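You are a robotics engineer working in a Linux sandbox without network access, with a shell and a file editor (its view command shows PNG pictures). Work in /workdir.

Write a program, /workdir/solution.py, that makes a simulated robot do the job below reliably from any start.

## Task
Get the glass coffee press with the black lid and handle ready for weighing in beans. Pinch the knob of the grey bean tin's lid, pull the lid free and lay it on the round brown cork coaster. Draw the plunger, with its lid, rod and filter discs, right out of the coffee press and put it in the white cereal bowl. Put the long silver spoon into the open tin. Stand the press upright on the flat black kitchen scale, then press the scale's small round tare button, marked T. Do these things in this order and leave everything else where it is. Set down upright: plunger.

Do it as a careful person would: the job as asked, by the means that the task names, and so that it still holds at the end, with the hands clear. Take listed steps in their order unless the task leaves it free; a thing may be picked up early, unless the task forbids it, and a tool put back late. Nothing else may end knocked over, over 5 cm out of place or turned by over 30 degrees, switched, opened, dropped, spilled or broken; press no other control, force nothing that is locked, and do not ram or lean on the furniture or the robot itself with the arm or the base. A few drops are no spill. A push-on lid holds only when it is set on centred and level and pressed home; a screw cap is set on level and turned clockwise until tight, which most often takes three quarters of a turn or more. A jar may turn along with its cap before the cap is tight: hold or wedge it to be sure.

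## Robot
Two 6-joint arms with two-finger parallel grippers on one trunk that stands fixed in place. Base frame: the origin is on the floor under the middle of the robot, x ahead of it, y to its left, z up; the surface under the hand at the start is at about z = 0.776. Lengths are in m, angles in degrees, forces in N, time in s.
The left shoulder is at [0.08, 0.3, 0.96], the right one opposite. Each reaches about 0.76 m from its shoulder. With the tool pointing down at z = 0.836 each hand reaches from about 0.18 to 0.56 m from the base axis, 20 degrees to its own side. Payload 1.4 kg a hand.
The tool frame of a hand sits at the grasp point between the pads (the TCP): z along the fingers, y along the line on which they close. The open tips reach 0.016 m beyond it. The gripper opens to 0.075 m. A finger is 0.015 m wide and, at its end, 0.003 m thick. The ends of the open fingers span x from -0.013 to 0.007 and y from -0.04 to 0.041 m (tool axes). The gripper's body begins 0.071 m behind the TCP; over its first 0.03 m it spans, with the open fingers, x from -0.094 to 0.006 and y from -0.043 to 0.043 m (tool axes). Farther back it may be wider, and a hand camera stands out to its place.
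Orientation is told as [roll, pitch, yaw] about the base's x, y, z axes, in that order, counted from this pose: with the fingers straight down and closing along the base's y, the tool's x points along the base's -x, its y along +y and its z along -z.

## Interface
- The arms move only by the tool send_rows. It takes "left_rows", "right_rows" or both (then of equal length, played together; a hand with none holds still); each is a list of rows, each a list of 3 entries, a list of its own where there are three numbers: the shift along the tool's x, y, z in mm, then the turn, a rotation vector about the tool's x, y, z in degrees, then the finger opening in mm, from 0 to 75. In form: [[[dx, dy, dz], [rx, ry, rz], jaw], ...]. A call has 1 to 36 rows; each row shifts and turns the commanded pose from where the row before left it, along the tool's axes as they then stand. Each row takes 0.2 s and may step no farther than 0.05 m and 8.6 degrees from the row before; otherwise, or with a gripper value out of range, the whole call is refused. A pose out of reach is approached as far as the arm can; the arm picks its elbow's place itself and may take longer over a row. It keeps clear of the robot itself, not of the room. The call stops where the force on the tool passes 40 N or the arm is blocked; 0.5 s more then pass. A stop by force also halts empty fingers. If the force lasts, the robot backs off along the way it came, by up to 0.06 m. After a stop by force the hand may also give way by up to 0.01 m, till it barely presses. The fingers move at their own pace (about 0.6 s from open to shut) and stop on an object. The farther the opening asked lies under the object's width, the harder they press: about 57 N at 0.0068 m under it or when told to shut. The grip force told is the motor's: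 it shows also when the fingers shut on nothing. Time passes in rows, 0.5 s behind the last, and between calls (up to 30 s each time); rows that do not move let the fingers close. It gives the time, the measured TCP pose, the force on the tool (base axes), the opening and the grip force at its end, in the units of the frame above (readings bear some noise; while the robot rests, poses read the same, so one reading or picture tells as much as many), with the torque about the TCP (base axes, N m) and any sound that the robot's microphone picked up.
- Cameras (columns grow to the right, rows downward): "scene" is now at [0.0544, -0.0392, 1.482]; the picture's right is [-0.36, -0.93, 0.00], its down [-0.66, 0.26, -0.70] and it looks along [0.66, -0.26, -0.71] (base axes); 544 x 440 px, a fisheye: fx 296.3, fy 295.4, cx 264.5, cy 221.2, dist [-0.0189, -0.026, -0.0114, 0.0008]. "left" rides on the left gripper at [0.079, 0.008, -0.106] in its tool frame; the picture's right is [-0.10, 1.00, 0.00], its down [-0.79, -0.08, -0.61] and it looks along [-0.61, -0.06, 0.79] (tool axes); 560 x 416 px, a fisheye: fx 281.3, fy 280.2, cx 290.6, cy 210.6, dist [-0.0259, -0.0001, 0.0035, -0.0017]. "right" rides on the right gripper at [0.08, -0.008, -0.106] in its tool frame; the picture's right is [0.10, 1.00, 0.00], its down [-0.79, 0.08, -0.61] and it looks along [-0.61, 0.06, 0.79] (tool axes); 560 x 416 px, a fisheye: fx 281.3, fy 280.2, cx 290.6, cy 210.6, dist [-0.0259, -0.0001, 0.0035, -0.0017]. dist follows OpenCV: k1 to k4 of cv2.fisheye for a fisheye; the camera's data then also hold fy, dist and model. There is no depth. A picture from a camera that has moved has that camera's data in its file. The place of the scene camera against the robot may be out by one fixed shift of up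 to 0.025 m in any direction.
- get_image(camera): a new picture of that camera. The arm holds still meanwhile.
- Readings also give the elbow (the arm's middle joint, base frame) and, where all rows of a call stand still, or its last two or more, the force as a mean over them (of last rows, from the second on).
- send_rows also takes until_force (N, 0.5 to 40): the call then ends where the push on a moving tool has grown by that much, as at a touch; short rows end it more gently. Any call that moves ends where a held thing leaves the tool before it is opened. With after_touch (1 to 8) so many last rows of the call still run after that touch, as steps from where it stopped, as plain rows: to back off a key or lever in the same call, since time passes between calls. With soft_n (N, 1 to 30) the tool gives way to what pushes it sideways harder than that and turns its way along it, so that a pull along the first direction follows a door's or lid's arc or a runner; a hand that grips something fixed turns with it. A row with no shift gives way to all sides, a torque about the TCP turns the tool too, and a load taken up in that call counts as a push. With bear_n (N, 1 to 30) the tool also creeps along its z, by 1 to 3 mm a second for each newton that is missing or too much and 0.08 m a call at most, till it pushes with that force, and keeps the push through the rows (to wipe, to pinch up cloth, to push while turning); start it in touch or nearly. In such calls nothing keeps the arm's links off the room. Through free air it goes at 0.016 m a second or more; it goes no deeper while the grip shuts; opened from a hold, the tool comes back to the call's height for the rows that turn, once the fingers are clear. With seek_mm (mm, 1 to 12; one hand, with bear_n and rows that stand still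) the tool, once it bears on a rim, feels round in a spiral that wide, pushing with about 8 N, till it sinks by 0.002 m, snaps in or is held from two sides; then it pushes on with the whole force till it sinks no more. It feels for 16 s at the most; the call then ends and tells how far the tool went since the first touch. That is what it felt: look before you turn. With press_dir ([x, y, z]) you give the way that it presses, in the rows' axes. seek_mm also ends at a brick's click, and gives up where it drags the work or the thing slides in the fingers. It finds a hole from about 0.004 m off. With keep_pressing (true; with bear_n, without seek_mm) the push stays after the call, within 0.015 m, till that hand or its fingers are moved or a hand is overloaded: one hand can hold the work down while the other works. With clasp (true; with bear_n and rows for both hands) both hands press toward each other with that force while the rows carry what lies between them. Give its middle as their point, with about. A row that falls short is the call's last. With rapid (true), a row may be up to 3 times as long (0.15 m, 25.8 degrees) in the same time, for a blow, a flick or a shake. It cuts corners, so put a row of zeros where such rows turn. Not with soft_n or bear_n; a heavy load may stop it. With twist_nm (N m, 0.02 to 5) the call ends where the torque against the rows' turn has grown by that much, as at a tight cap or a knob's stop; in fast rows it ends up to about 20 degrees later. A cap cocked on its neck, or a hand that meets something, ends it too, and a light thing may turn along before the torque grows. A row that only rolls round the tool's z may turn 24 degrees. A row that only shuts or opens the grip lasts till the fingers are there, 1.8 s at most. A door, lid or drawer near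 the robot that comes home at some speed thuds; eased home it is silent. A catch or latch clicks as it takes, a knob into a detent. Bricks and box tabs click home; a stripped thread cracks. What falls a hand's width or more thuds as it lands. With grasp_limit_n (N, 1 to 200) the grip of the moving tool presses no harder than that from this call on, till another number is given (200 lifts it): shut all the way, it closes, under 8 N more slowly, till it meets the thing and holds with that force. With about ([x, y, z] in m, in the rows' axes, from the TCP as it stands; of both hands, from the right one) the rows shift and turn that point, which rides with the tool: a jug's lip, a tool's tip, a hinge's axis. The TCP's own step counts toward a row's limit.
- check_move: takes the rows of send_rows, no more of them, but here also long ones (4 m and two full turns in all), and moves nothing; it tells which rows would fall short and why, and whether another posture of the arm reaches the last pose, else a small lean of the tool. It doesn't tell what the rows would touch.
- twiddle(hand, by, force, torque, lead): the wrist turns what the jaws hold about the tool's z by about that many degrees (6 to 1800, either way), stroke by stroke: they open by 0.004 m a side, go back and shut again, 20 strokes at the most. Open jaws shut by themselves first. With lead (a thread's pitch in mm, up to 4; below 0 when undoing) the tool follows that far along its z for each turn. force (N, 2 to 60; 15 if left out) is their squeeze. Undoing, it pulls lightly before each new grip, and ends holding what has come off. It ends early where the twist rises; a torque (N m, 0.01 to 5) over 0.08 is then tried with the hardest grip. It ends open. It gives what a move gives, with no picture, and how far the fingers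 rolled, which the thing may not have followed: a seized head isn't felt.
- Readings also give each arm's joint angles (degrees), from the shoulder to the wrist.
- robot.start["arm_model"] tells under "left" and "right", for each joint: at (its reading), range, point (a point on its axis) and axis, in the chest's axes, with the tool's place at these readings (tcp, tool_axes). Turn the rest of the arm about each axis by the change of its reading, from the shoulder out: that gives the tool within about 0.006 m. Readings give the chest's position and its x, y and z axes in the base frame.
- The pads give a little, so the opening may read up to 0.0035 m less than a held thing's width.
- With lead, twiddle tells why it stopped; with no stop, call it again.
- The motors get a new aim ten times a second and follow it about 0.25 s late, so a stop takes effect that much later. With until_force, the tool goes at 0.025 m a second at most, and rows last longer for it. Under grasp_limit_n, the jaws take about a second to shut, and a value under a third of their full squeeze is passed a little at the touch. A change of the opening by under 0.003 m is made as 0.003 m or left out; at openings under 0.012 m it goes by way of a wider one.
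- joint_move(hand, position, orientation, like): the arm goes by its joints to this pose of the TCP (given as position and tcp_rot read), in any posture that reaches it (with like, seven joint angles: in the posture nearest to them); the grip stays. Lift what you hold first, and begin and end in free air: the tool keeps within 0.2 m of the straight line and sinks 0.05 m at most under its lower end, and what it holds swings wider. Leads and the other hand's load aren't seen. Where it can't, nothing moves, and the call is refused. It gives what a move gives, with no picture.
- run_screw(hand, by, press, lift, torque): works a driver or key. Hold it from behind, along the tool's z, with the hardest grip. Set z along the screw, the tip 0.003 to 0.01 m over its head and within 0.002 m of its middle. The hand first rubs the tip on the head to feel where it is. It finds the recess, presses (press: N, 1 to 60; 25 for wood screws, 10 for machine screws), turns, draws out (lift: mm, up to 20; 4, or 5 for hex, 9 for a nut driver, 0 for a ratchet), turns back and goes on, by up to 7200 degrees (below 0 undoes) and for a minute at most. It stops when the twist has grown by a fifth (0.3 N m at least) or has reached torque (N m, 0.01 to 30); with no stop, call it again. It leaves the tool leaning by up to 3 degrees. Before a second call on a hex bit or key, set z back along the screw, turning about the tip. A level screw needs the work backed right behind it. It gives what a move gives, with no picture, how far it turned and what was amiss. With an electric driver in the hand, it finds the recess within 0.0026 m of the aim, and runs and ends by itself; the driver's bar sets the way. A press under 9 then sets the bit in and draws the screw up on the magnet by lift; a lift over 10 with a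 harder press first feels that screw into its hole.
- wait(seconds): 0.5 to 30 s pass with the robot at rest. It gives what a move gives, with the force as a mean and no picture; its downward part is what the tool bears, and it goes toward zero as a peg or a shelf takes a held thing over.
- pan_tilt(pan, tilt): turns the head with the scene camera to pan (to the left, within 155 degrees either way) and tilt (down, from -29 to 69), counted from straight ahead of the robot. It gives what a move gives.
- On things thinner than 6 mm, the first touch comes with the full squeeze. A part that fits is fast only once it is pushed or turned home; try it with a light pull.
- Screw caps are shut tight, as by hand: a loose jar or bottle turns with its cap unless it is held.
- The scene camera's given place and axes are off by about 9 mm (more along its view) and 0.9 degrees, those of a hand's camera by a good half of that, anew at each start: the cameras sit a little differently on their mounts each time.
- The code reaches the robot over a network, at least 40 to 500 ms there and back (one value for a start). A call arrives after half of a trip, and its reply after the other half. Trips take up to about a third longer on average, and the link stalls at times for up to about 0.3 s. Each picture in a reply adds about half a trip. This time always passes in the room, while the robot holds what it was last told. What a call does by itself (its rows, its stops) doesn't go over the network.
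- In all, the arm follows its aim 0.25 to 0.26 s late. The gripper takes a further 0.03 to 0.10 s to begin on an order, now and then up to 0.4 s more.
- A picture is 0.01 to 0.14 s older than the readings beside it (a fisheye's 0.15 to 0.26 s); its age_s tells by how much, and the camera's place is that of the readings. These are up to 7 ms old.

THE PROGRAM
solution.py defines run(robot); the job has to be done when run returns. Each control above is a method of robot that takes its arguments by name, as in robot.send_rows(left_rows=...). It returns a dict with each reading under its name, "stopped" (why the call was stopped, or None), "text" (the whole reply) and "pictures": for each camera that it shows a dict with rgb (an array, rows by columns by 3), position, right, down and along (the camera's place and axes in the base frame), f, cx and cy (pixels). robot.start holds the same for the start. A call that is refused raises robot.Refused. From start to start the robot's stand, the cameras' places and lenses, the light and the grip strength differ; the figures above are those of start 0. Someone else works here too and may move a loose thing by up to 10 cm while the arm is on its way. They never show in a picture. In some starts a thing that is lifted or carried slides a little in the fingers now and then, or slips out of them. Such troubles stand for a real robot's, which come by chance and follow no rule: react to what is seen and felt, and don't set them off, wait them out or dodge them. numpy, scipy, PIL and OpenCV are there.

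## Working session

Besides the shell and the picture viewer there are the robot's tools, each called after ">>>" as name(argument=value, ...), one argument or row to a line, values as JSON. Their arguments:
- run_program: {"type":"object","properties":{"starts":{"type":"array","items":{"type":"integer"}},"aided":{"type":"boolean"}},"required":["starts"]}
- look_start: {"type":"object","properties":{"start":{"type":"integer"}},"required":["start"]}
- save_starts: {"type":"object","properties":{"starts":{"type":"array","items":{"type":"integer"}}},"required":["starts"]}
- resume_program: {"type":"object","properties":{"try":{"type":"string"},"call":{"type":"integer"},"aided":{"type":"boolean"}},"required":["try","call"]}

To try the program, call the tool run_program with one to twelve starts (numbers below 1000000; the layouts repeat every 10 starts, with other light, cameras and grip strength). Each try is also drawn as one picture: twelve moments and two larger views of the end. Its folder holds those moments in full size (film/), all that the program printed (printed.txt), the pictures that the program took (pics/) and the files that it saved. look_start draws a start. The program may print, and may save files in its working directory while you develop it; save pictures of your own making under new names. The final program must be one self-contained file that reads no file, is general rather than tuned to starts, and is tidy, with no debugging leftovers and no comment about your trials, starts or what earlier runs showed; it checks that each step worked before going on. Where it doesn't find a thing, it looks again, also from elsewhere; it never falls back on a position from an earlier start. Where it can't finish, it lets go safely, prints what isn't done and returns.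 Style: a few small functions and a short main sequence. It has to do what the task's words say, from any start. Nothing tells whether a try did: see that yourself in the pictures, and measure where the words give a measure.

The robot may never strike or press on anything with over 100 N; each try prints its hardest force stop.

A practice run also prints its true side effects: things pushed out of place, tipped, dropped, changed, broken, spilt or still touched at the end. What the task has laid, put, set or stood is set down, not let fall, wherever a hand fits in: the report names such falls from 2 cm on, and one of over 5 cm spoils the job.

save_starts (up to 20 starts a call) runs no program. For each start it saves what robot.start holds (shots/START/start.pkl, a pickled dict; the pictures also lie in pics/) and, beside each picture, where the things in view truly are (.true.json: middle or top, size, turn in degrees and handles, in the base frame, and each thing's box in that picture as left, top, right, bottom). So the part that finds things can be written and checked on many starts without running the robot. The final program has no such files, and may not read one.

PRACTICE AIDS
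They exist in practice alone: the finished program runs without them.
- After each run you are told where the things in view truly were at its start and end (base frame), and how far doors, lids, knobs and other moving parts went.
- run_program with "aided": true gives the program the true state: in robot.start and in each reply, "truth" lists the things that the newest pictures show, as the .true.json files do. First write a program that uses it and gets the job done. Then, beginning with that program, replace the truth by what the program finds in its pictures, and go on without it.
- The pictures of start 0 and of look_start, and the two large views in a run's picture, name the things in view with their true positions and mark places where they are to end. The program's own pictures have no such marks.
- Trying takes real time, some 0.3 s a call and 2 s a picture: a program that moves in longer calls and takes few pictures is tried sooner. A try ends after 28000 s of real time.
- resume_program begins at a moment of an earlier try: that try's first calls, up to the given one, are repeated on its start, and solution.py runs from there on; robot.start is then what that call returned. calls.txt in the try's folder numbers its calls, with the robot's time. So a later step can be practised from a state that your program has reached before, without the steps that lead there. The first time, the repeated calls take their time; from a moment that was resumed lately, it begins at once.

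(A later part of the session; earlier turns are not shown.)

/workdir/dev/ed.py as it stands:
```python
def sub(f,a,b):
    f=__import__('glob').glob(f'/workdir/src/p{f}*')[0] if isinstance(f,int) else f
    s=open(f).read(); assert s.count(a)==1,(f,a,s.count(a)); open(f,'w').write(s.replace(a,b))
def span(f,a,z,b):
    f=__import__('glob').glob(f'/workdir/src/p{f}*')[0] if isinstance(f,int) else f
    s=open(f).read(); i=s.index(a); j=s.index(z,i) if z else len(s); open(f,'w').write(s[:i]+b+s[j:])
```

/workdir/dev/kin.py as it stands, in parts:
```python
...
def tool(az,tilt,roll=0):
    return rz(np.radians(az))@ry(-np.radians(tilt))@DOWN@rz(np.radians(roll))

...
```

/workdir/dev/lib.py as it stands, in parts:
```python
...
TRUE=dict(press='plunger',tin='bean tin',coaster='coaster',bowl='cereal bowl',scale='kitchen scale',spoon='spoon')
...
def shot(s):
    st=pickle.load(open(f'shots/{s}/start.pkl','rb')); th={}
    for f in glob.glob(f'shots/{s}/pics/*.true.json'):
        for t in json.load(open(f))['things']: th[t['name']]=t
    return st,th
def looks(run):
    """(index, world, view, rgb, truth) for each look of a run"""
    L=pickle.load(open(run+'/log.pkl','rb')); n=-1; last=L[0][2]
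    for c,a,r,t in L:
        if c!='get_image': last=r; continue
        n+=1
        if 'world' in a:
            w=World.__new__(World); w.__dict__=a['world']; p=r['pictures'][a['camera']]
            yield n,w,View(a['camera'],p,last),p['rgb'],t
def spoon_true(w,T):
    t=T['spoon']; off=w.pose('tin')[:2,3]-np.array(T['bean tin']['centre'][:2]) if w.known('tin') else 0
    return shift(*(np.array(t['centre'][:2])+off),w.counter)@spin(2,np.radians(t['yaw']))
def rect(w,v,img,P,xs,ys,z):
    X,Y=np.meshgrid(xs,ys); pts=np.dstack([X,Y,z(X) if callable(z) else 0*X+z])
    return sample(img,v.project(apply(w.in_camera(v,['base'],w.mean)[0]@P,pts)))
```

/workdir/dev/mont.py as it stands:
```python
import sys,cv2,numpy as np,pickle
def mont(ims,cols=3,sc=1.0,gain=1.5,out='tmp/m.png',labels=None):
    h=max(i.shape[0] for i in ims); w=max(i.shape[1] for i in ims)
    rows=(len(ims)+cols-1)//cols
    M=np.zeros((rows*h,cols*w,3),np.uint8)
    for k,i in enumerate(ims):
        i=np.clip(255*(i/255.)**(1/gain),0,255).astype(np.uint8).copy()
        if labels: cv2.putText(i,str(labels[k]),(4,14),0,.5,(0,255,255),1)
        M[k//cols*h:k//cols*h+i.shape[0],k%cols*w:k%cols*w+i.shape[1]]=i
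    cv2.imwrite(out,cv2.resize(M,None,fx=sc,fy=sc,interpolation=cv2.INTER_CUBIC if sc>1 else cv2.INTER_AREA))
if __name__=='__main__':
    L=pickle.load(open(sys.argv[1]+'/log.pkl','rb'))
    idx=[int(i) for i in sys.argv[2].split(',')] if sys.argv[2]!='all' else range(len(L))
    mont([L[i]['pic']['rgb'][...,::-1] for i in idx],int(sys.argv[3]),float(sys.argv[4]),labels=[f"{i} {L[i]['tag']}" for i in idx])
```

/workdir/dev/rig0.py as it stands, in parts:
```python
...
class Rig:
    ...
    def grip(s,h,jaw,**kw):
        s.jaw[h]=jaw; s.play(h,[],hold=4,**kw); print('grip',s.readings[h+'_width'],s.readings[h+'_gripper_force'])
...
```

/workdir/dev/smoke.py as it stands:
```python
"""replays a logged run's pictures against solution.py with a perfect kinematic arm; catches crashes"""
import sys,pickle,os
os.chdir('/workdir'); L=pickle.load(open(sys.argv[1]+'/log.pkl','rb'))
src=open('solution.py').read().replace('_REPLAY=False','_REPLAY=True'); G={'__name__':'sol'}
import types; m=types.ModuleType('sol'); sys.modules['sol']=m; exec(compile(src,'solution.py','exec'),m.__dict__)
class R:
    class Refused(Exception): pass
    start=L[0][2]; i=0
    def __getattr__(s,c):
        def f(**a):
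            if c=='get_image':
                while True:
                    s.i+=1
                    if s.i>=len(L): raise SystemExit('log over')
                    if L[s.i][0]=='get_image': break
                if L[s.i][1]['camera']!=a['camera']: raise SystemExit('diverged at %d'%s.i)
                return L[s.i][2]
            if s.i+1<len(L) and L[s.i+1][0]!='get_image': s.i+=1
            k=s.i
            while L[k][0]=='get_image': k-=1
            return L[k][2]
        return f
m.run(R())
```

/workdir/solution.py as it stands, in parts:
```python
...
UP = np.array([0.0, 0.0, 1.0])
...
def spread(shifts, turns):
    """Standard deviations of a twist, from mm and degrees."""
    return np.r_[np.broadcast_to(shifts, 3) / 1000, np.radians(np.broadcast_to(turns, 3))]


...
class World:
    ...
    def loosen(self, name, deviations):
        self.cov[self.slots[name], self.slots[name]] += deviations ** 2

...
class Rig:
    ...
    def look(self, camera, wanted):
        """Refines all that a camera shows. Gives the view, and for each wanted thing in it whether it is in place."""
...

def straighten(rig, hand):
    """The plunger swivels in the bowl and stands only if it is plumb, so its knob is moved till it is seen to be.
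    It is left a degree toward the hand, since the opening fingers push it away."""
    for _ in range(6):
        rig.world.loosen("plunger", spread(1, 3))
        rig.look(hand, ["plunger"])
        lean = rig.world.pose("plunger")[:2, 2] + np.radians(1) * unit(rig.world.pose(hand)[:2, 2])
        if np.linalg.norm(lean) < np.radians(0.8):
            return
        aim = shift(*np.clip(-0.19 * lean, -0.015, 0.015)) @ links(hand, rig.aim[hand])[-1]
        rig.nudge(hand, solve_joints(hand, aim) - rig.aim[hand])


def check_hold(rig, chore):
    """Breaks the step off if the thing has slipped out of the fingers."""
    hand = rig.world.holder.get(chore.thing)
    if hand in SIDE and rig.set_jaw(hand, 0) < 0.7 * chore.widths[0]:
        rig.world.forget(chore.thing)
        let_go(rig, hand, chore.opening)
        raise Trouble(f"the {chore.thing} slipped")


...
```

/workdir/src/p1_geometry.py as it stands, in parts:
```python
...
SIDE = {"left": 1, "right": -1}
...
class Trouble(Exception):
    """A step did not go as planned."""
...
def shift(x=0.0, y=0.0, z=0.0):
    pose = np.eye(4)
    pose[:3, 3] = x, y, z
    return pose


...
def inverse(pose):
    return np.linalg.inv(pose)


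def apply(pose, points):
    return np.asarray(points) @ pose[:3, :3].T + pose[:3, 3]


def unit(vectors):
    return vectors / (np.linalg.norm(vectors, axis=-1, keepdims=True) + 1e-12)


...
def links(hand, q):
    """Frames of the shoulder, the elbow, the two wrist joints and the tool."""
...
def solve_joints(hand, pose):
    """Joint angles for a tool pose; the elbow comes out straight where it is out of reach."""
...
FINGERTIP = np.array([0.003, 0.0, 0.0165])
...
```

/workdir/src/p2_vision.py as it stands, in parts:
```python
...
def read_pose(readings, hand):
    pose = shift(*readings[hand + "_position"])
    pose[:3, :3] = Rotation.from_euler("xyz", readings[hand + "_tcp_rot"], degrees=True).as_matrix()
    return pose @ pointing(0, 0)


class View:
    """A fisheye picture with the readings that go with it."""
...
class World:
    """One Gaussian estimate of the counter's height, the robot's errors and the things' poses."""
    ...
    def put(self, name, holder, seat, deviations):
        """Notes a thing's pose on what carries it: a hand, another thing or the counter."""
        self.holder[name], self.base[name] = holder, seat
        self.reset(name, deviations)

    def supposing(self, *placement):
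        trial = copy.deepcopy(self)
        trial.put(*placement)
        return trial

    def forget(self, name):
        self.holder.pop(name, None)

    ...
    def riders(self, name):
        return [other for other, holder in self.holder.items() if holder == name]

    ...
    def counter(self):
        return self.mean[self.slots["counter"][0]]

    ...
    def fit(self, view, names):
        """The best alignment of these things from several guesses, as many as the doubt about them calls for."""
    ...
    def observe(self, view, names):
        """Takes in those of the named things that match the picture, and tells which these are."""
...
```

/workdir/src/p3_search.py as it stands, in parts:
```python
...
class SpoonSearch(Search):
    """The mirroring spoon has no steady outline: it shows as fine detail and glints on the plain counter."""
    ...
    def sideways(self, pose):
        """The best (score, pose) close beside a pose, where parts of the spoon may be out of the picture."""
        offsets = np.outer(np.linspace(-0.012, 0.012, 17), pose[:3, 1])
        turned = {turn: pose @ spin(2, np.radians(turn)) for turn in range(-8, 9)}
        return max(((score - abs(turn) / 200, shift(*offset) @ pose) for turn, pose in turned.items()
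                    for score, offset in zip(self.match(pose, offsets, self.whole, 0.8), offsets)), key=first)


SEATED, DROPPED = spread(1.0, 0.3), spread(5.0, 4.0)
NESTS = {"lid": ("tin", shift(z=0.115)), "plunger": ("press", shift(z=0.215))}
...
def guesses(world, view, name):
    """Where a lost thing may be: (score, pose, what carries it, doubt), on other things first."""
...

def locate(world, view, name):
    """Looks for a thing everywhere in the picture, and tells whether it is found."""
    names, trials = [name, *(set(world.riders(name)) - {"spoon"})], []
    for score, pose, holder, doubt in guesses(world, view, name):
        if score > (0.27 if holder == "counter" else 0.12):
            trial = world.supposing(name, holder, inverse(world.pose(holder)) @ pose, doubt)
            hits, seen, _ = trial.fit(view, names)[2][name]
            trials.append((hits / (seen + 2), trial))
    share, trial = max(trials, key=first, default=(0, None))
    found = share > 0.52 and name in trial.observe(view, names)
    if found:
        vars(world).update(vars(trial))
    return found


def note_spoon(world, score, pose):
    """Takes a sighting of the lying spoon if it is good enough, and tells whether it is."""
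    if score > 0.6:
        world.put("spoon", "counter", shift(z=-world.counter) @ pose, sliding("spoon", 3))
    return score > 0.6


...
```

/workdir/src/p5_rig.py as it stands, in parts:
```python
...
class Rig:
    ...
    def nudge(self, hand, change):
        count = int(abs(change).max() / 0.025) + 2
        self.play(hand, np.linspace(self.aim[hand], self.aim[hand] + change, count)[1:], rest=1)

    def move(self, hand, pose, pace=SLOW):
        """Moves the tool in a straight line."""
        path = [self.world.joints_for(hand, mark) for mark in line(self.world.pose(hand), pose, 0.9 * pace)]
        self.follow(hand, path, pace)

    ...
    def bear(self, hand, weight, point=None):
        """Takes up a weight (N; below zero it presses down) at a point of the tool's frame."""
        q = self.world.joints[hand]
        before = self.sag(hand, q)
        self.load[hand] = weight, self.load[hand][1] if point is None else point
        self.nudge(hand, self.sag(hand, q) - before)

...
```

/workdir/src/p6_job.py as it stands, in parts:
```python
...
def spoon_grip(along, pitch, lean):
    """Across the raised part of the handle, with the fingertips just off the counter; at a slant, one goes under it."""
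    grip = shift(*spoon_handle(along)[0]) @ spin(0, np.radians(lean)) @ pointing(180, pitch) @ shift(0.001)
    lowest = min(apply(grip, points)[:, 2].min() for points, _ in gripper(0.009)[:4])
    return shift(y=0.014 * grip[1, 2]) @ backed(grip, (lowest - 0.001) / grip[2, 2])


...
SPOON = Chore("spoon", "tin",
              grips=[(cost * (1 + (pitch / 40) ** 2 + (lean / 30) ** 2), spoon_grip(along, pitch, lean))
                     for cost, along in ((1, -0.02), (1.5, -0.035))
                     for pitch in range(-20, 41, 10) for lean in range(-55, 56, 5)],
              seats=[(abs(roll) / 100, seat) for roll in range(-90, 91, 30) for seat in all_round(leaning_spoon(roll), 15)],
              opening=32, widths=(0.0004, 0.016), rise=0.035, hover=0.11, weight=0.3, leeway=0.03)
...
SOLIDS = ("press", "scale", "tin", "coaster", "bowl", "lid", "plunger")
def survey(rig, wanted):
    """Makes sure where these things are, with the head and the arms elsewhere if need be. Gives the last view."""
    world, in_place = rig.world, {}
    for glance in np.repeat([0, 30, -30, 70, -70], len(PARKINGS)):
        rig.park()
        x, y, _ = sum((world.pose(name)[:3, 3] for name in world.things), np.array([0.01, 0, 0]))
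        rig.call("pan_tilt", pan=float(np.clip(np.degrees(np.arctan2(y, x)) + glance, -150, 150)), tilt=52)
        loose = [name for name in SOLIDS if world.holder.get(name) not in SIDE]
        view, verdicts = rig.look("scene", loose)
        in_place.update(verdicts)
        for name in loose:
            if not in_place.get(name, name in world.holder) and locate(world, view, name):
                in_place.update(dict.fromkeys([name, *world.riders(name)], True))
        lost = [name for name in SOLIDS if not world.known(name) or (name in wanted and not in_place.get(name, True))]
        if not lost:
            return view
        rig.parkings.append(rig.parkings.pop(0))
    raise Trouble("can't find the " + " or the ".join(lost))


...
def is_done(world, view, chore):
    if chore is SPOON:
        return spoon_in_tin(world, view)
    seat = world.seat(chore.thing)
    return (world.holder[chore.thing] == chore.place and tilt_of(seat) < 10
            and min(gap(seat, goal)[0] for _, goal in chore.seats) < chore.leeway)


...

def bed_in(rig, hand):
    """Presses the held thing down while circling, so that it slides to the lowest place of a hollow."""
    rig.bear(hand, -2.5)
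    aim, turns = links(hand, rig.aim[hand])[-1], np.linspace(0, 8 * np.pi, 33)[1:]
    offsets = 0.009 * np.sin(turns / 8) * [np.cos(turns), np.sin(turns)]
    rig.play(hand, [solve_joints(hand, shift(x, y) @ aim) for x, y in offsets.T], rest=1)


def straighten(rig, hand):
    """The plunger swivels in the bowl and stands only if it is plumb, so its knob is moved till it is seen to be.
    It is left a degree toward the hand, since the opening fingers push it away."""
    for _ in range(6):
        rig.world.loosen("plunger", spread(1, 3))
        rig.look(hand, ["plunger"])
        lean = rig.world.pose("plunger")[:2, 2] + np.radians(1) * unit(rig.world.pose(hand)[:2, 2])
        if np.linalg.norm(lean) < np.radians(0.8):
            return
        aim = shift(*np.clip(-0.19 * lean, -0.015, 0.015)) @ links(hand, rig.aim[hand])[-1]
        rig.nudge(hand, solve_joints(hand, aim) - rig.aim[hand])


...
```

View /workdir/tmp/m.png

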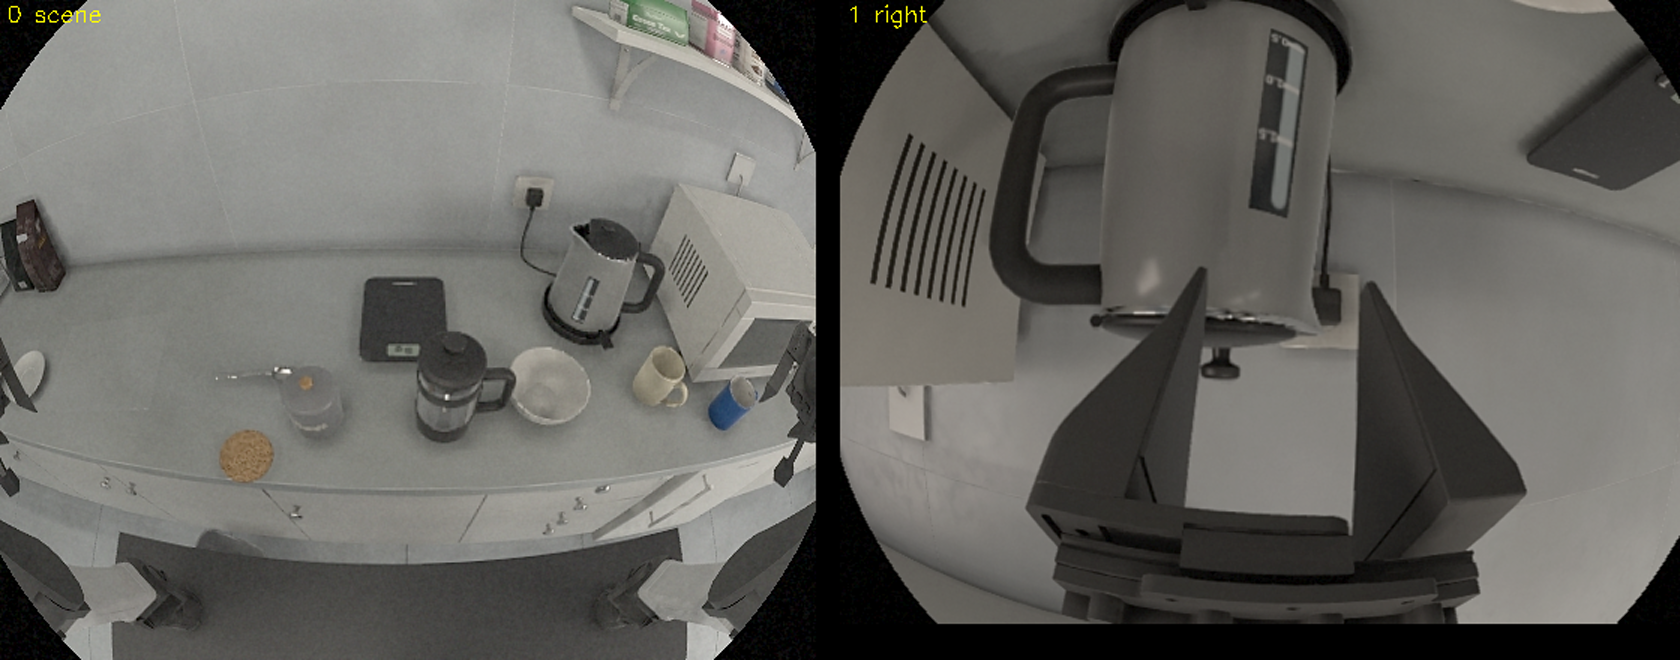

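```bash
cd /workdir && grep -E "locate lid True" -B3 runs/022_start16/out.txt | cut -c1-200 | head; cd dev && python3 - <<'E'
from ed import *
span(3,'def locate','def note_spoon','''def locate(world, view, name):
    """Looks for a thing, with what it carries, everywhere in the picture, and tells whether it is found."""
    names, trials = [name, *(set(world.riders(name)) - {"spoon"})], []
    for score, pose, holder, doubt in guesses(world, view, name):
        if score > (0.27 if holder == "counter" else 0.12):
            trial = world.supposing(name, holder, inverse(world.pose(holder)) @ pose, doubt)
            hits, seen, _ = np.sum(list(trial.fit(view, names)[2].values()), 0)
            if hits > 0.52 * (seen + 2):
                trials.append((score + hits / seen, trial))
    _, trial = max(trials, key=first, default=(0, None))
    found = trial is not None and name in trial.observe(view, names)
    if found:
        vars(world).update(vars(trial))
    return found


''')
E
cat > t20.py <<'E'
from lib import *
import os
def cases():
    seen=set()
    for d in sorted(glob.glob('runs/0[1-9]*_start*'),reverse=True):
        s=d.split('start')[1]
        if s in seen or not os.path.exists(d+'/log.pkl'): continue
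        L=pickle.load(open(d+'/log.pkl','rb'))
        if L[0][2]['time_s']>0: continue
        for i,(c,a,r,T) in enumerate(L):
            if c=='get_image' and a['camera']=='scene':
                seen.add(s); yield d,L[0][2],L[i-1][2],r['pictures']['scene'],T; break
    for s in range(60):
        st,T=shot(s); yield s,st,st,st['pictures']['scene'],T
for k,(tag,st,rd,pic,T) in enumerate(cases()):
    if k%2!=int(sys.argv[1]): continue
    w=World(st); w.joints={h:solve_joints(h,read_pose(rd,h)) for h in SIDE}
    for n,(h,s) in NESTS.items(): w.put(n,h,s,SEATED)
    v=View('scene',pic,rd); out=[]
    for n in SOLIDS[:5]:
        f=locate(w,v,n)
        if not f: out.append('-'+n)
        elif TRUE[n] not in T: out.append('?'+n+str(np.round(w.pose(n)[:2,3],2)))
        else:
            e=np.linalg.norm(w.pose(n)[:2,3]-T[TRUE[n]]['centre'][:2])
            if e>.05: out.append('WRONG %s %.2f'%(n,e))
    if out: print(tag,*out,flush=True)
E
cd ..; export OMP_NUM_THREADS=1; (timeout 560 python3 dev/t20.py 0 > tmp/a0.txt 2>&1 &  timeout 560 python3 dev/t20.py 1 > tmp/a1.txt 2>&1; wait); cat tmp/a0.txt tmp/a1.txt
```

```text
  locate lid False tin lid:0.69/135w0.27(214,-492,1) 
  look 22 scene lid:0.50/134w0.12(214,-492,1) plunger:0.99/22(-16,1,2) press:0.87/143(-15,1,2 y0) scale:0.80/97(-14,2,1 y0) tin:0.66/42(214,-492,1) coaster:0.95/95(-18,3,1) bowl:0.91/78(-14,-1,1) MISS
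    search [(0.64, [0.47, 0.15]), (0.28, [0.81, -0.66]), (0.25, [0.5, -0.57])]
  locate lid True coaster lid:0.74/134w0.31(-104,120,-68 t5/0) 
runs/020_start7 ?scale[ 0.73 -0.02]
runs/020_start12 -coaster
2 -bowl
4 -bowl
8 -bowl
12 -tin -coaster
14 -bowl
18 -bowl
22 -bowl
24 -bowl
28 -bowl
34 -press -bowl
38 -bowl
42 -bowl
44 -bowl
48 -bowl
54 -press -bowl
58 -bowl
runs/022_start27 ?coaster[ 0.56 -0.15]
1 -bowl
5 -press -bowl
7 ?scale[ 0.73 -0.02]
9 -press -scale -bowl
11 -press WRONG scale 0.06 -bowl
15 -bowl
17 ?scale[ 0.71 -0.02] -bowl
21 -bowl
25 -bowl
27 ?coaster[ 0.56 -0.15] -bowl
31 -bowl
35 -bowl
37 ?scale[ 0.72 -0.01]
41 -bowl
45 -press -bowl
47 ?scale[0.76 0.01]
51 -bowl
53 -bowl
55 -bowl
57 ?scale[ 0.72 -0.04] -bowl
```

>>> save_starts(
  starts=[60,61,62,63,64,65,66,67,68,69,70,71,72,73,74,75,76,77,78,79],
)

```text
shots/60: start.pkl, pics/000_scene.true.json, pics/000_right.true.json, pics/000_left.true.json
shots/61: start.pkl, pics/000_scene.true.json, pics/000_right.true.json, pics/000_left.true.json
shots/62: start.pkl, pics/000_scene.true.json, pics/000_right.true.json, pics/000_left.true.json
shots/63: start.pkl, pics/000_scene.true.json, pics/000_right.true.json, pics/000_left.true.json
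shots/64: start.pkl, pics/000_scene.true.json, pics/000_right.true.json, pics/000_left.true.json
shots/65: start.pkl, pics/000_scene.true.json, pics/000_right.true.json, pics/000_left.true.json
shots/66: start.pkl, pics/000_scene.true.json, pics/000_right.true.json, pics/000_left.true.json
shots/67: start.pkl, pics/000_scene.true.json, pics/000_right.true.json, pics/000_left.true.json
shots/68: start.pkl, pics/000_scene.true.json, pics/000_right.true.json, pics/000_left.true.json
shots/69: start.pkl, pics/000_scene.true.json, pics/000_right.true.json, pics/000_left.true.json
shots/70: start.pkl, pics/000_scene.true.json, pics/000_right.true.json, pics/000_left.true.json
shots/71: start.pkl, pics/000_scene.true.json, pics/000_right.true.json, pics/000_left.true.json
shots/72: start.pkl, pics/000_scene.true.json, pics/000_right.true.json, pics/000_left.true.json
shots/73: start.pkl, pics/000_scene.true.json, pics/000_right.true.json, pics/000_left.true.json
shots/74: start.pkl, pics/000_scene.true.json, pics/000_right.true.json, pics/000_left.true.json
shots/75: start.pkl, pics/000_scene.true.json, pics/000_right.true.json, pics/000_left.true.json
shots/76: start.pkl, pics/000_scene.true.json, pics/000_right.true.json, pics/000_left.true.json
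shots/77: start.pkl, pics/000_scene.true.json, pics/000_right.true.json, pics/000_left.true.json
shots/78: start.pkl, pics/000_scene.true.json, pics/000_right.true.json, pics/000_left.true.json
shots/79: start.pkl, pics/000_scene.true.json, pics/000_right.true.json, pics/000_left.true.json
```

```bash
cd /workdir && awk '/GRIP spoon/{c++} c>=1 && c<=3' runs/022_start54/out.txt | grep -E "GRIP|spoon (T|F)|move|bear|set_jaw.* 0 lag|released|TROUBLE" | head -30 | cut -c1-220
```

```text
GRIP spoon left z [ 0.17  0.63 -0.75] cpu 32
  spoon True 0.70 (-3,7,-4 y3)
  spoon True 0.78 (-6,7,-5 y4)
    . move 97 l 197.8 err [0 1 3] 0.3 lag [ 0.3 -1.   0.5 -0.2 -0.  -0.2] Fz 1.2 w 0.0319 q [ 25  65  61  12  99 108]
    . bear 98 l 199.3 -2.5 lag [ 0.2 -2.  -0.5 -2.2 -0.2  0.1] Fz 5.2 w 0.0316 q [ 25  65  60  13  99 108]
    . set_jaw 99 l 201.0 0 lag [ 0.2 -1.3 -0.3 -1.5 -0.1  0.2] Fz 3.6 w 0.0 q [ 25  66  60  14  99 108]
    . move 104 l 210.5 err [-1  0 -4] 0.5 lag [-0.2  1.  -0.5  0.7 -0.2 -0.3] Fz -1.7 w 0.0319 q [ 26  55  73  10 100 109]
  released lid(6,6,-3) plunger(2,-2,-3 t2/4) press(4,-1,-3 y0) scale(7,-1,-4 y0) tin(6,3,-4) coaster(6,7,-4) bowl(2,-3,-4) spoon(-12,7,-5 y10 t0/4)
TROUBLE the fingers missed the spoon
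  spoon True 0.66 (10,13,-5 y0 t0/4)
GRIP spoon left z [ 0.17  0.63 -0.75] cpu 44
  spoon True 0.73 (-2,14,-5 y2 t0/4)
  spoon True 0.80 (-7,14,-4 y3 t0/4)
    . move 125 l 263.9 err [-1  0  1] 0.1 lag [-0.2 -0.9  0.8 -0.6 -0.4 -0.4] Fz 0.6 w 0.0319 q [ 22  67  57  14  92 101]
    . bear 126 l 265.4 -2.5 lag [-0.2 -1.8 -0.7 -2.  -0.5  0.2] Fz 3.2 w 0.0319 q [ 22  67  56  15  93 101]
    . set_jaw 127 l 267.4 0 lag [-0.1 -1.3 -0.5 -1.2 -0.4  0.2] Fz 3.1 w 0.0 q [ 22  68  56  15  93 101]
    . move 132 l 276.6 err [-1  0 -5] 0.5 lag [-0.2  1.2 -0.7  0.7 -0.2 -0.3] Fz -0.9 w 0.0319 q [ 22  57  70  11  93 101]
  released lid(6,6,-3) plunger(2,-2,-3 t2/4) press(4,-1,-3 y0) scale(7,-1,-3 y0) tin(6,3,-3) coaster(6,7,-3) bowl(2,-3,-3) spoon(-12,14,-4 y4 t0/14)
TROUBLE the fingers missed the spoon
  spoon False 0.55 (-12,14,-4 y4 t0/14)
  spoon True 0.76 (-2,5,-4 y3 t0/14)
GRIP spoon left z [ 0.17  0.63 -0.75] cpu 68
  spoon True 0.78 (3,5,-4 y0 t0/14)
  spoon True 0.73 (6,4,-4 y0 t0/14)
    . move 165 l 363.1 err [1 0 9] 0.8 lag [ 0.1 -1.9  1.4 -0.9 -0.1 -0.1] Fz 2.6 w 0.0319 q [ 21  78  34  27  89 100]
    . bear 166 l 364.5 -2.5 lag [ 0.1 -3.1  0.8 -3.2 -0.7  0.4] Fz 6.5 w 0.0319 q [ 21  78  34  27  89 100]
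    . set_jaw 167 l 366.3 0 lag [ 0.1 -2.2 -0.  -2.7 -0.4  0.2] Fz 3.6 w 0.0017 q [ 21  79  33  27  89 100]
    . bear 168 l 367.7 0.3 lag [ 0.1 -0.  -0.9  0.4  0.1 -0.1] Fz 1.6 w 0.0017 q [ 21  80  31  28  89 100]
    . move 169 l 370.0 err [-2  1 -7] 0.9 lag [-0.   1.5  0.1  0.3 -0.2  0.2] Fz -2.1 w 0.0017 q [ 21  78  29  34  89 100]
    . set_jaw 170 l 371.6 0 lag [-0.   1.5  0.1  0.3 -0.2  0.2] Fz -2.7 w 0.0017 q [ 21  78  29  34  89 100]
```

```bash
cd /workdir && cat > dev/t21.py <<'E'
from lib import *
ims=[]
for spec in sys.argv[1:]:
    run,idx=spec.split(':'); idx=[int(i) for i in idx.split(',')]
    for n,w,v,rgb,T in looks('runs/'+run):
        if n in idx:
            P=spoon_true(w,T); xs=np.arange(-.13,.13,.0005); ys=np.arange(-.04,.04,.0005)
            im=rect(w,v,rgb,P,xs,ys,lambda X:np.interp(X,[-.075,.018],[.0015,.0165]))[...,::-1].astype(float)
            im=np.clip((im-np.median(im))*2.5+128,0,255).astype(np.uint8).copy()
            s,Q=SpoonSearch(w,v).sideways(w.pose('spoon'))
            for x in (-.11,-.1,.1,.11):
                p=apply(inverse(P)@Q,[x,0,0]); cv2.circle(im,(int((p[0]+.13)*2000),int((p[1]+.04)*2000)),2,(0,0,255),-1); cv2.circle(im,(int((x+.13)*2000),80),2,(0,255,0),-1)
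            cv2.putText(im,'%s %d %.2f'%(run,n,s),(2,12),0,.4,(0,255,255)); ims.append(im)
if len(ims)%2: ims.append(0*ims[0])
cv2.imwrite('tmp/m.png',np.vstack([np.hstack(ims[i:i+2]) for i in range(0,len(ims),2)]))
E
for s in 54 5 20 19; do echo $s $(grep -B1 -E "spoon (True|False)" runs/022_start$s/out.txt | grep look | awk '{print $2}' | tr '\n' ','); done
```

```text
54 25,26,32,33,43,44,
5 25,26,
20 24,25,
19 24,25,32,33,40,41,
```

>>> save_starts(
  starts=[80,81,82,83,84,85,86,87,88,89,90,91,92,93,94,95,96,97,98,99],
)

```text
shots/80: start.pkl, pics/000_scene.true.json, pics/000_right.true.json, pics/000_left.true.json
shots/81: start.pkl, pics/000_scene.true.json, pics/000_right.true.json, pics/000_left.true.json
shots/82: start.pkl, pics/000_scene.true.json, pics/000_right.true.json, pics/000_left.true.json
shots/83: start.pkl, pics/000_scene.true.json, pics/000_right.true.json, pics/000_left.true.json
shots/84: start.pkl, pics/000_scene.true.json, pics/000_right.true.json, pics/000_left.true.json
shots/85: start.pkl, pics/000_scene.true.json, pics/000_right.true.json, pics/000_left.true.json
shots/86: start.pkl, pics/000_scene.true.json, pics/000_right.true.json, pics/000_left.true.json
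shots/87: start.pkl, pics/000_scene.true.json, pics/000_right.true.json, pics/000_left.true.json
shots/88: start.pkl, pics/000_scene.true.json, pics/000_right.true.json, pics/000_left.true.json
shots/89: start.pkl, pics/000_scene.true.json, pics/000_right.true.json, pics/000_left.true.json
shots/90: start.pkl, pics/000_scene.true.json, pics/000_right.true.json, pics/000_left.true.json
shots/91: start.pkl, pics/000_scene.true.json, pics/000_right.true.json, pics/000_left.true.json
shots/92: start.pkl, pics/000_scene.true.json, pics/000_right.true.json, pics/000_left.true.json
shots/93: start.pkl, pics/000_scene.true.json, pics/000_right.true.json, pics/000_left.true.json
shots/94: start.pkl, pics/000_scene.true.json, pics/000_right.true.json, pics/000_left.true.json
shots/95: start.pkl, pics/000_scene.true.json, pics/000_right.true.json, pics/000_left.true.json
shots/96: start.pkl, pics/000_scene.true.json, pics/000_right.true.json, pics/000_left.true.json
shots/97: start.pkl, pics/000_scene.true.json, pics/000_right.true.json, pics/000_left.true.json
shots/98: start.pkl, pics/000_scene.true.json, pics/000_right.true.json, pics/000_left.true.json
shots/99: start.pkl, pics/000_scene.true.json, pics/000_right.true.json, pics/000_left.true.json
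```

>>> save_starts(
  starts=[100,101,102,103,104,105,106,107,108,109,110,111,112,113,114,115,116,117,118,119],
)

```text
shots/100: start.pkl, pics/000_scene.true.json, pics/000_right.true.json, pics/000_left.true.json
shots/101: start.pkl, pics/000_scene.true.json, pics/000_right.true.json, pics/000_left.true.json
shots/102: start.pkl, pics/000_scene.true.json, pics/000_right.true.json, pics/000_left.true.json
shots/103: start.pkl, pics/000_scene.true.json, pics/000_right.true.json, pics/000_left.true.json
shots/104: start.pkl, pics/000_scene.true.json, pics/000_right.true.json, pics/000_left.true.json
shots/105: start.pkl, pics/000_scene.true.json, pics/000_right.true.json, pics/000_left.true.json
shots/106: start.pkl, pics/000_scene.true.json, pics/000_right.true.json, pics/000_left.true.json
shots/107: start.pkl, pics/000_scene.true.json, pics/000_right.true.json, pics/000_left.true.json
shots/108: start.pkl, pics/000_scene.true.json, pics/000_right.true.json, pics/000_left.true.json
shots/109: start.pkl, pics/000_scene.true.json, pics/000_right.true.json, pics/000_left.true.json
shots/110: start.pkl, pics/000_scene.true.json, pics/000_right.true.json, pics/000_left.true.json
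shots/111: start.pkl, pics/000_scene.true.json, pics/000_right.true.json, pics/000_left.true.json
shots/112: start.pkl, pics/000_scene.true.json, pics/000_right.true.json, pics/000_left.true.json
shots/113: start.pkl, pics/000_scene.true.json, pics/000_right.true.json, pics/000_left.true.json
shots/114: start.pkl, pics/000_scene.true.json, pics/000_right.true.json, pics/000_left.true.json
shots/115: start.pkl, pics/000_scene.true.json, pics/000_right.true.json, pics/000_left.true.json
shots/116: start.pkl, pics/000_scene.true.json, pics/000_right.true.json, pics/000_left.true.json
shots/117: start.pkl, pics/000_scene.true.json, pics/000_right.true.json, pics/000_left.true.json
shots/118: start.pkl, pics/000_scene.true.json, pics/000_right.true.json, pics/000_left.true.json
shots/119: start.pkl, pics/000_scene.true.json, pics/000_right.true.json, pics/000_left.true.json
```

```bash
cd /workdir && export OMP_NUM_THREADS=1; python3 dev/t21.py 022_start54:25,26,32,33,43,44 022_start5:25,26 022_start20:24,25 022_start19:24,25; cat > dev/t22.py <<'E'
from lib import *
for s in range(120):
    st,T=shot(s); t=T.get('bean tin')
    if t is None or abs(t['yaw']+92)>9 or not .42<t['centre'][0]<.52 or not 0<t['centre'][1]<.2:
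        t=t or T.get('plunger') or T.get('kitchen scale'); print(s,t and (t['name'][:4],t['centre'],t['yaw']),end=' | ')
E
python3 dev/t22.py
```

```text
5 ('bean', [0.591, -0.162, 0.827], -91.0) | 9 ('bean', [0.569, -0.204, 0.827], -97.0) | 11 ('bean', [0.584, -0.191, 0.826], -95.0) | 12 ('bean', [0.252, 0.597, 0.828], -4.0) | 27 ('bean', [0.539, -0.299, 0.827], -133.0) | 34 ('bean', [0.594, -0.144, 0.827], -90.0) | 45 ('bean', [0.591, -0.162, 0.826], -91.0) | 54 ('bean', [0.594, -0.144, 0.828], -90.0) | 66 ('bean', [0.578, -0.165, 0.828], -91.0) | 84 ('bean', [0.594, -0.144, 0.828], -90.0) | 94 ('bean', [0.594, -0.144, 0.827], -90.0) | 95 ('bean', [0.591, -0.162, 0.827], -91.0) | 103 ('bean', [0.491, 0.282, 0.826], -51.0) | 
```

View /workdir/tmp/m.png

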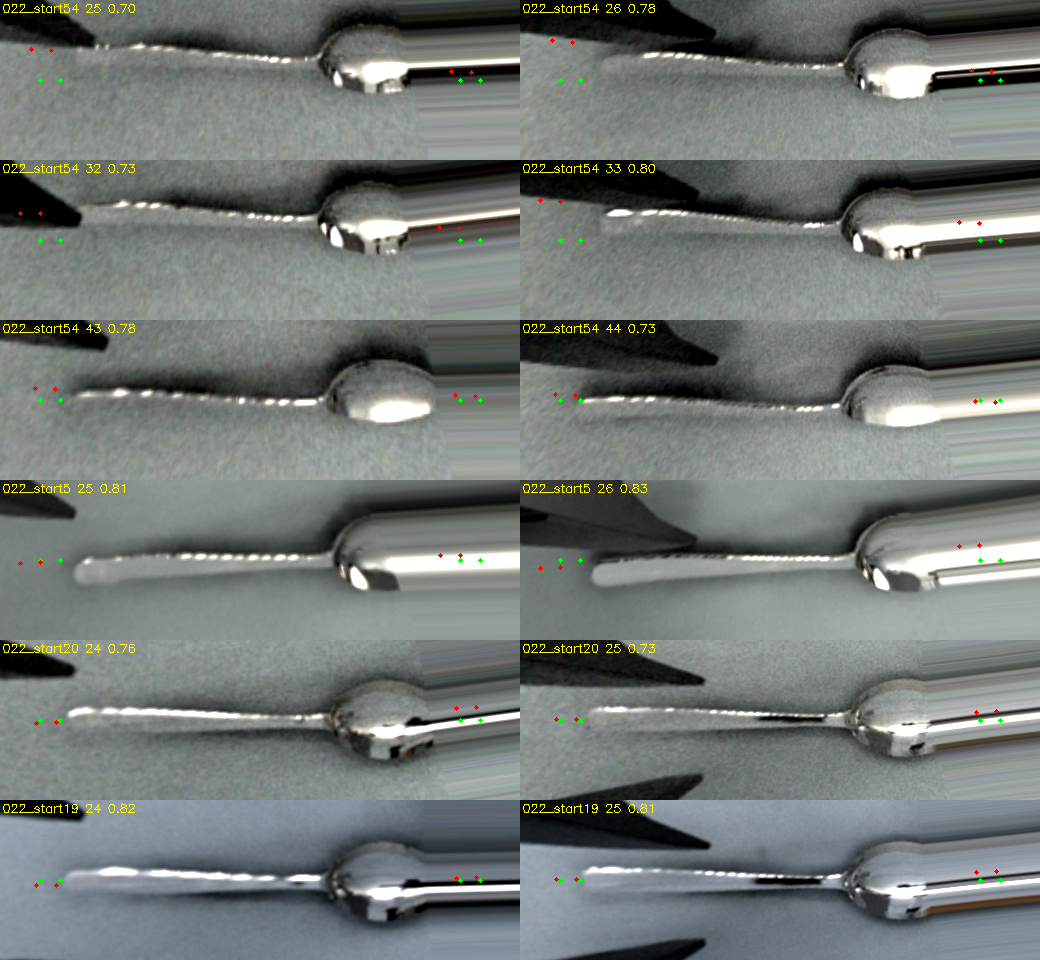

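```bash
cd /workdir/dev && python3 - <<'E'
from ed import *
sub(6,'''with the fingertips just off the counter; at a slant, one goes under it."""''','''with the fingertips just off the counter."""''')
sub(6,'shift(y=0.014 * grip[1, 2])','shift(y=0.01 * grip[1, 2])')
sub(6,'''    if chore is SPOON:
        rig.bear(hand, -2.5, FINGERTIP)
''','''    if chore is SPOON:
        scoop(rig, hand, tool)
''')
sub(6,'''def bed_in(''','''def scoop(rig, hand, tool):
    """Rests the fingertips on the counter; of slanting fingers the lower one slides in under the spoon's handle."""
    across = rig.world.pose("spoon")[:3, 1]
    rig.bear(hand, -2.5, FINGERTIP)
    rig.slide(hand, 0.018 * (across @ tool[:3, 2]) * across)


def bed_in(''')
sub(6,'''        aim = shift(*np.clip(-0.19 * lean, -0.015, 0.015)) @ links(hand, rig.aim[hand])[-1]
        rig.nudge(hand, solve_joints(hand, aim) - rig.aim[hand])
''','''        rig.slide(hand, np.clip(-0.16 * lean, -0.015, 0.015))
''')
sub(6,'''It is left a degree toward the hand''','''It is left a little toward the hand''')
sub(6,'np.radians(1) * unit(','np.radians(0.5) * unit(')
sub(6,'np.linalg.norm(lean) < np.radians(0.8)','np.linalg.norm(lean) < np.radians(0.9)')
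sub(5,'''    def move(self''','''    def slide(self, hand, offset):
        """Shifts the tool's aim, and so keeps up its push on what it touches."""
        self.nudge(hand, solve_joints(hand, shift(*offset) @ links(hand, self.aim[hand])[-1]) - self.aim[hand])

    def move(self''')
sub(6,'''    raise Trouble("can't find the " + " or the ".join(lost))''','''    for name in set(lost) & set(NESTS):
        world.forget(NESTS[name][0])
    raise Trouble("can't find the " + " or the ".join(lost))''')
E
cd ..; cat dev/tr2.py; OMP_NUM_THREADS=1 python3 dev/tr2.py '022*' | sed -E 's/^([^ ]+) .*\| ([^|O]+\|[^|O]+\|[^|]+O:.*)$/\1 \2/' | cut -c1-250
```

```text
from lib import *
for run in sorted(sum((glob.glob('runs/'+p) for p in sys.argv[1:]),[])):
    try: L=pickle.load(open(run+'/log.pkl','rb'))
    except Exception: continue
    if isinstance(L[0],dict): continue
    old=None; out=[]
    for i,(c,ar,r,T) in enumerate(L):
        if 'plunger' not in T or 'cereal bowl' not in T: continue
        d=np.round((np.array(T['plunger']['centre'])-T['cereal bowl']['centre'])*1000).astype(int)
        if np.hypot(*d[:2])>120 or d[2]>100: continue
        k=np.round((np.array(T['plunger']['handles'][0])-T['cereal bowl']['centre'])*1000).astype(int)
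        s='%d,%d,%d k%d,%d t%s'%(*d,*k[:2],T['plunger'].get('tilt'))
        rows=ar.get('left_rows') or ar.get('right_rows')
        if s!=old: out.append(f"{i}{'O' if rows and rows[-1][2] else ''}: {s}")
        old=s
    print(run[5:],' | '.join(out[:11]))
022_start11 68: -4,1,84 k-6,3 t2 | 70: -4,1,84 k-7,3 t2 | 72O: -2,1,83 k-6,2 t2 | 73O: -3,1,83 k-7,4 t3
022_start16 162: -2,0,84 k-2,1 t0 | 165: -2,0,83 k-2,1 t0 | 166O: 0,0,82 k-1,1 t0 | 167O: -1,1,82 k-1,2 t1 | 168O: -1,1,82 k-2,4 t2
022_start17 67: -1,0,83 k0,1 t0 | 68: -1,0,83 k-1,1 t0 | 69O: 0,0,82 k0,1 t0 | 70O: 0,1,82 k0,2 t1
022_start18 69: -3,0,83 k-5,0 t1 | 71: -1,0,83 k-3,0 t1 | 75O: -2,0,82 k-4,1 t2 | 76O: -2,0,82 k-4,2 t2
022_start19 63: -3,0,85 k-3,1 t0 | 65: -3,0,85 k-3,0 t0 | 67O: -1,0,83 k-3,0 t1
022_start20 63: -2,1,85 k-2,1 t0 | 65: -3,1,85 k-3,1 t0 | 67O: 0,1,83 k0,1 t0 | 68O: 0,0,83 k-1,0 t1
022_start27 66: -2,4,86 k-3,4 t1 | 67: -3,3,85 k-3,4 t1 | 68O: -1,1,82 k-2,5 t2 | 69O: -1,3,82 k-3,7 t3 | 70O: -1,2,82 k-3,7 t3
022_start34 61: 0,0,82 k1,-1 t1 | 63: -3,1,84 k-5,2 t1 | 67O: -1,0,82 k-2,1 t1
022_start45 67: -3,1,84 k-4,2 t1 | 68: -2,1,83 k-4,2 t1 | 69O: 0,0,83 k0,0 t0 | 70O: 0,0,83 k0,1 t0
022_start5 63: -1,0,83 k1,-1 t1 | 65: -5,2,85 k-7,3 t1 | 69O: 0,0,83 k1,0 t1 | 70O: 0,0,83 k2,-1 t1
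022_start54 66: -6,2,85 k-10,3 t2 | 68: -6,2,85 k-10,3 t3 | 70O: -3,0,82 k-8,2 t3 | 71O: -4,1,82 k-9,2 t4
022_start9 67: 0,1,83 k1,1 t0 | 68: 0,1,82 k1,1 t0 | 69O: 0,1,82 k0,1 t0 | 70O: 0,1,82 k-1,3 t1
```

```bash
cd /workdir && cat > dev/t23.py <<'E'
from lib import *
for run in sorted(sum((glob.glob('runs/'+p) for p in sys.argv[1:]),[])):
    L=pickle.load(open(run+'/log.pkl','rb')); out=[]
    for c,a,r,T in L:
        if 'world' not in a or 'plunger' not in T or 'cereal bowl' not in T: continue
        w=World.__new__(World); w.__dict__=a['world']
        if w.holder.get('plunger') not in SIDE: continue
        k=np.array(T['plunger']['handles'][0])-T['cereal bowl']['centre']; d=np.array(T['plunger']['centre'])-T['cereal bowl']['centre']
        if np.hypot(*k[:2])>.03: continue
        P=w.pose('plunger'); u=unit(w.pose(w.holder['plunger'])[:2,2]); R=np.array([u,[-u[1],u[0]]])
        ek=R@((P-w.pose('bowl'))[:2,3]-k[:2])*1000; et=R@(P[:2,2]-unit(k-d)[:2])*57.3
        out.append('%s k%d,%d t%.1f,%.1f'%(a['camera'][0].upper() if d[2]>.1 else '',*np.round(ek),*et))
    print(run[5:],'|'.join(out[:3]+out[3:][-1:]))
E
OMP_NUM_THREADS=1 python3 dev/t23.py '020*' '022*'
```

```text
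020_start11 R k-6,3 t0.8,0.4|S k-5,2 t0.7,0.3| k-5,2 t0.6,0.6| k-6,1 t1.0,0.7
020_start12 L k-8,4 t-0.1,-0.4|S k-8,3 t-0.0,-0.4| k-7,5 t-0.3,-0.1| k-8,3 t-0.2,-0.2
020_start15 R k0,1 t-1.0,-0.2|S k-2,1 t-1.1,-0.3| k-2,0 t-1.2,-0.5| k-3,0 t-1.4,-0.3
020_start34 R k-5,2 t0.8,0.5|S k-3,1 t0.8,0.5| k-3,0 t0.6,0.2| k-3,1 t1.2,0.5
020_start7 R k0,3 t-1.0,-0.2|S k-4,4 t-1.3,-0.3| k-2,1 t-1.2,-0.6| k-1,-1 t-0.7,-1.0
022_start11 R k-5,2 t1.1,0.5|S k-4,2 t1.1,0.4| k-4,2 t0.9,0.1| k-6,1 t1.2,-0.0
022_start16 R k4,-1 t-0.9,0.1|S k1,0 t-1.2,0.0| k-2,0 t-1.0,-1.0| k-1,-1 t-0.8,-0.8
022_start17 R k-2,2 t-0.8,-0.1|S k-2,3 t-0.9,-0.1| k-3,0 t-0.9,-0.3| k-2,0 t-0.6,-0.4
022_start18 R k1,0 t-1.1,-0.1|S k-1,1 t-1.2,-0.1| k-2,-1 t-0.9,-0.4| k-2,0 t-0.9,-0.1
022_start19 R k2,1 t-1.3,-0.0|S k-1,1 t-1.3,-0.1| k-1,-1 t-0.8,-0.8| k-1,-1 t-0.7,-0.8
022_start20 R k-2,0 t-1.6,-0.2|S k-3,0 t-1.5,-0.2| k-2,-1 t-0.5,-0.4| k-3,-2 t-0.6,-0.5
022_start27 R k-3,4 t-1.2,-0.1|S k-4,3 t-1.3,-0.2| k-6,0 t-0.0,-0.0| k-5,0 t-0.3,-0.3
022_start34 R k-5,2 t1.2,0.5|S k-4,1 t1.2,0.4| k-4,2 t0.2,0.3| k-4,0 t0.9,0.3
022_start45 R k-3,3 t0.4,-0.2|S k-3,2 t0.4,-0.2| k-3,1 t0.3,0.2| k-3,0 t1.0,0.2
022_start5 R k-3,5 t0.9,0.1|S k-4,2 t0.9,0.1| k-2,2 t-2.1,0.3| k-4,3 t1.0,-0.1
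022_start54 R k-5,4 t-0.2,-0.2|S k-4,1 t-0.2,-0.1| k-5,2 t0.8,0.0| k-4,2 t1.4,0.7
022_start9 R k-4,5 t-0.6,-0.3|S k-5,3 t-0.5,-0.4| k-5,-1 t-0.8,0.1| k-5,-1 t-1.2,0.5
```

```bash
cd /workdir/dev && python3 - <<'E'
from ed import *
span(6,'def straighten','def check_hold','''def straighten(rig, hand):
    """The plunger swivels in the bowl and stands only if it is plumb, so its top is moved over the bowl's middle.
    To the hand's camera it seems 4 mm nearer than it is."""
    world = rig.world
    for _ in range(6):
        world.loosen("plunger", spread(1, 3))
        rig.look(hand, ["plunger"])
        top = apply(world.pose("plunger"), 0.07 * UP)[:2] + 0.004 * unit(world.pose(hand)[:2, 2])
        offset = world.pose("bowl")[:2, 3] - top
        if np.linalg.norm(offset) < 0.003:
            return
        rig.slide(hand, np.clip(0.8 * offset, -0.012, 0.012))


''')
E
cd ..; cat src/p*.py dev/debug.py > solution.py && OMP_NUM_THREADS=1 python3 dev/smoke.py runs/022_start20 | tail -2 | cut -c1-200
cat > dev/tr3.py <<'E'
from lib import *
for run in sorted(sum((glob.glob('runs/'+p) for p in sys.argv[1:]),[])):
    T=pickle.load(open(run+'/log.pkl','rb'))[-1][3]
    def d(a,b): return '%d,%d,%d'%tuple(np.round((np.array(T[a]['centre'])-T[b]['centre'])*1000)) if a in T and b in T else '?'
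    print(run[5:],'plunger',d('plunger','cereal bowl'),'t',T['plunger']['tilt'],'lid',d('lid','coaster'),'spoon',d('spoon','bean tin'),end=' | ')
E
```

```text
TROUBLE no arm reaches both the press and the scale
END cpu 37diverged at 155
```

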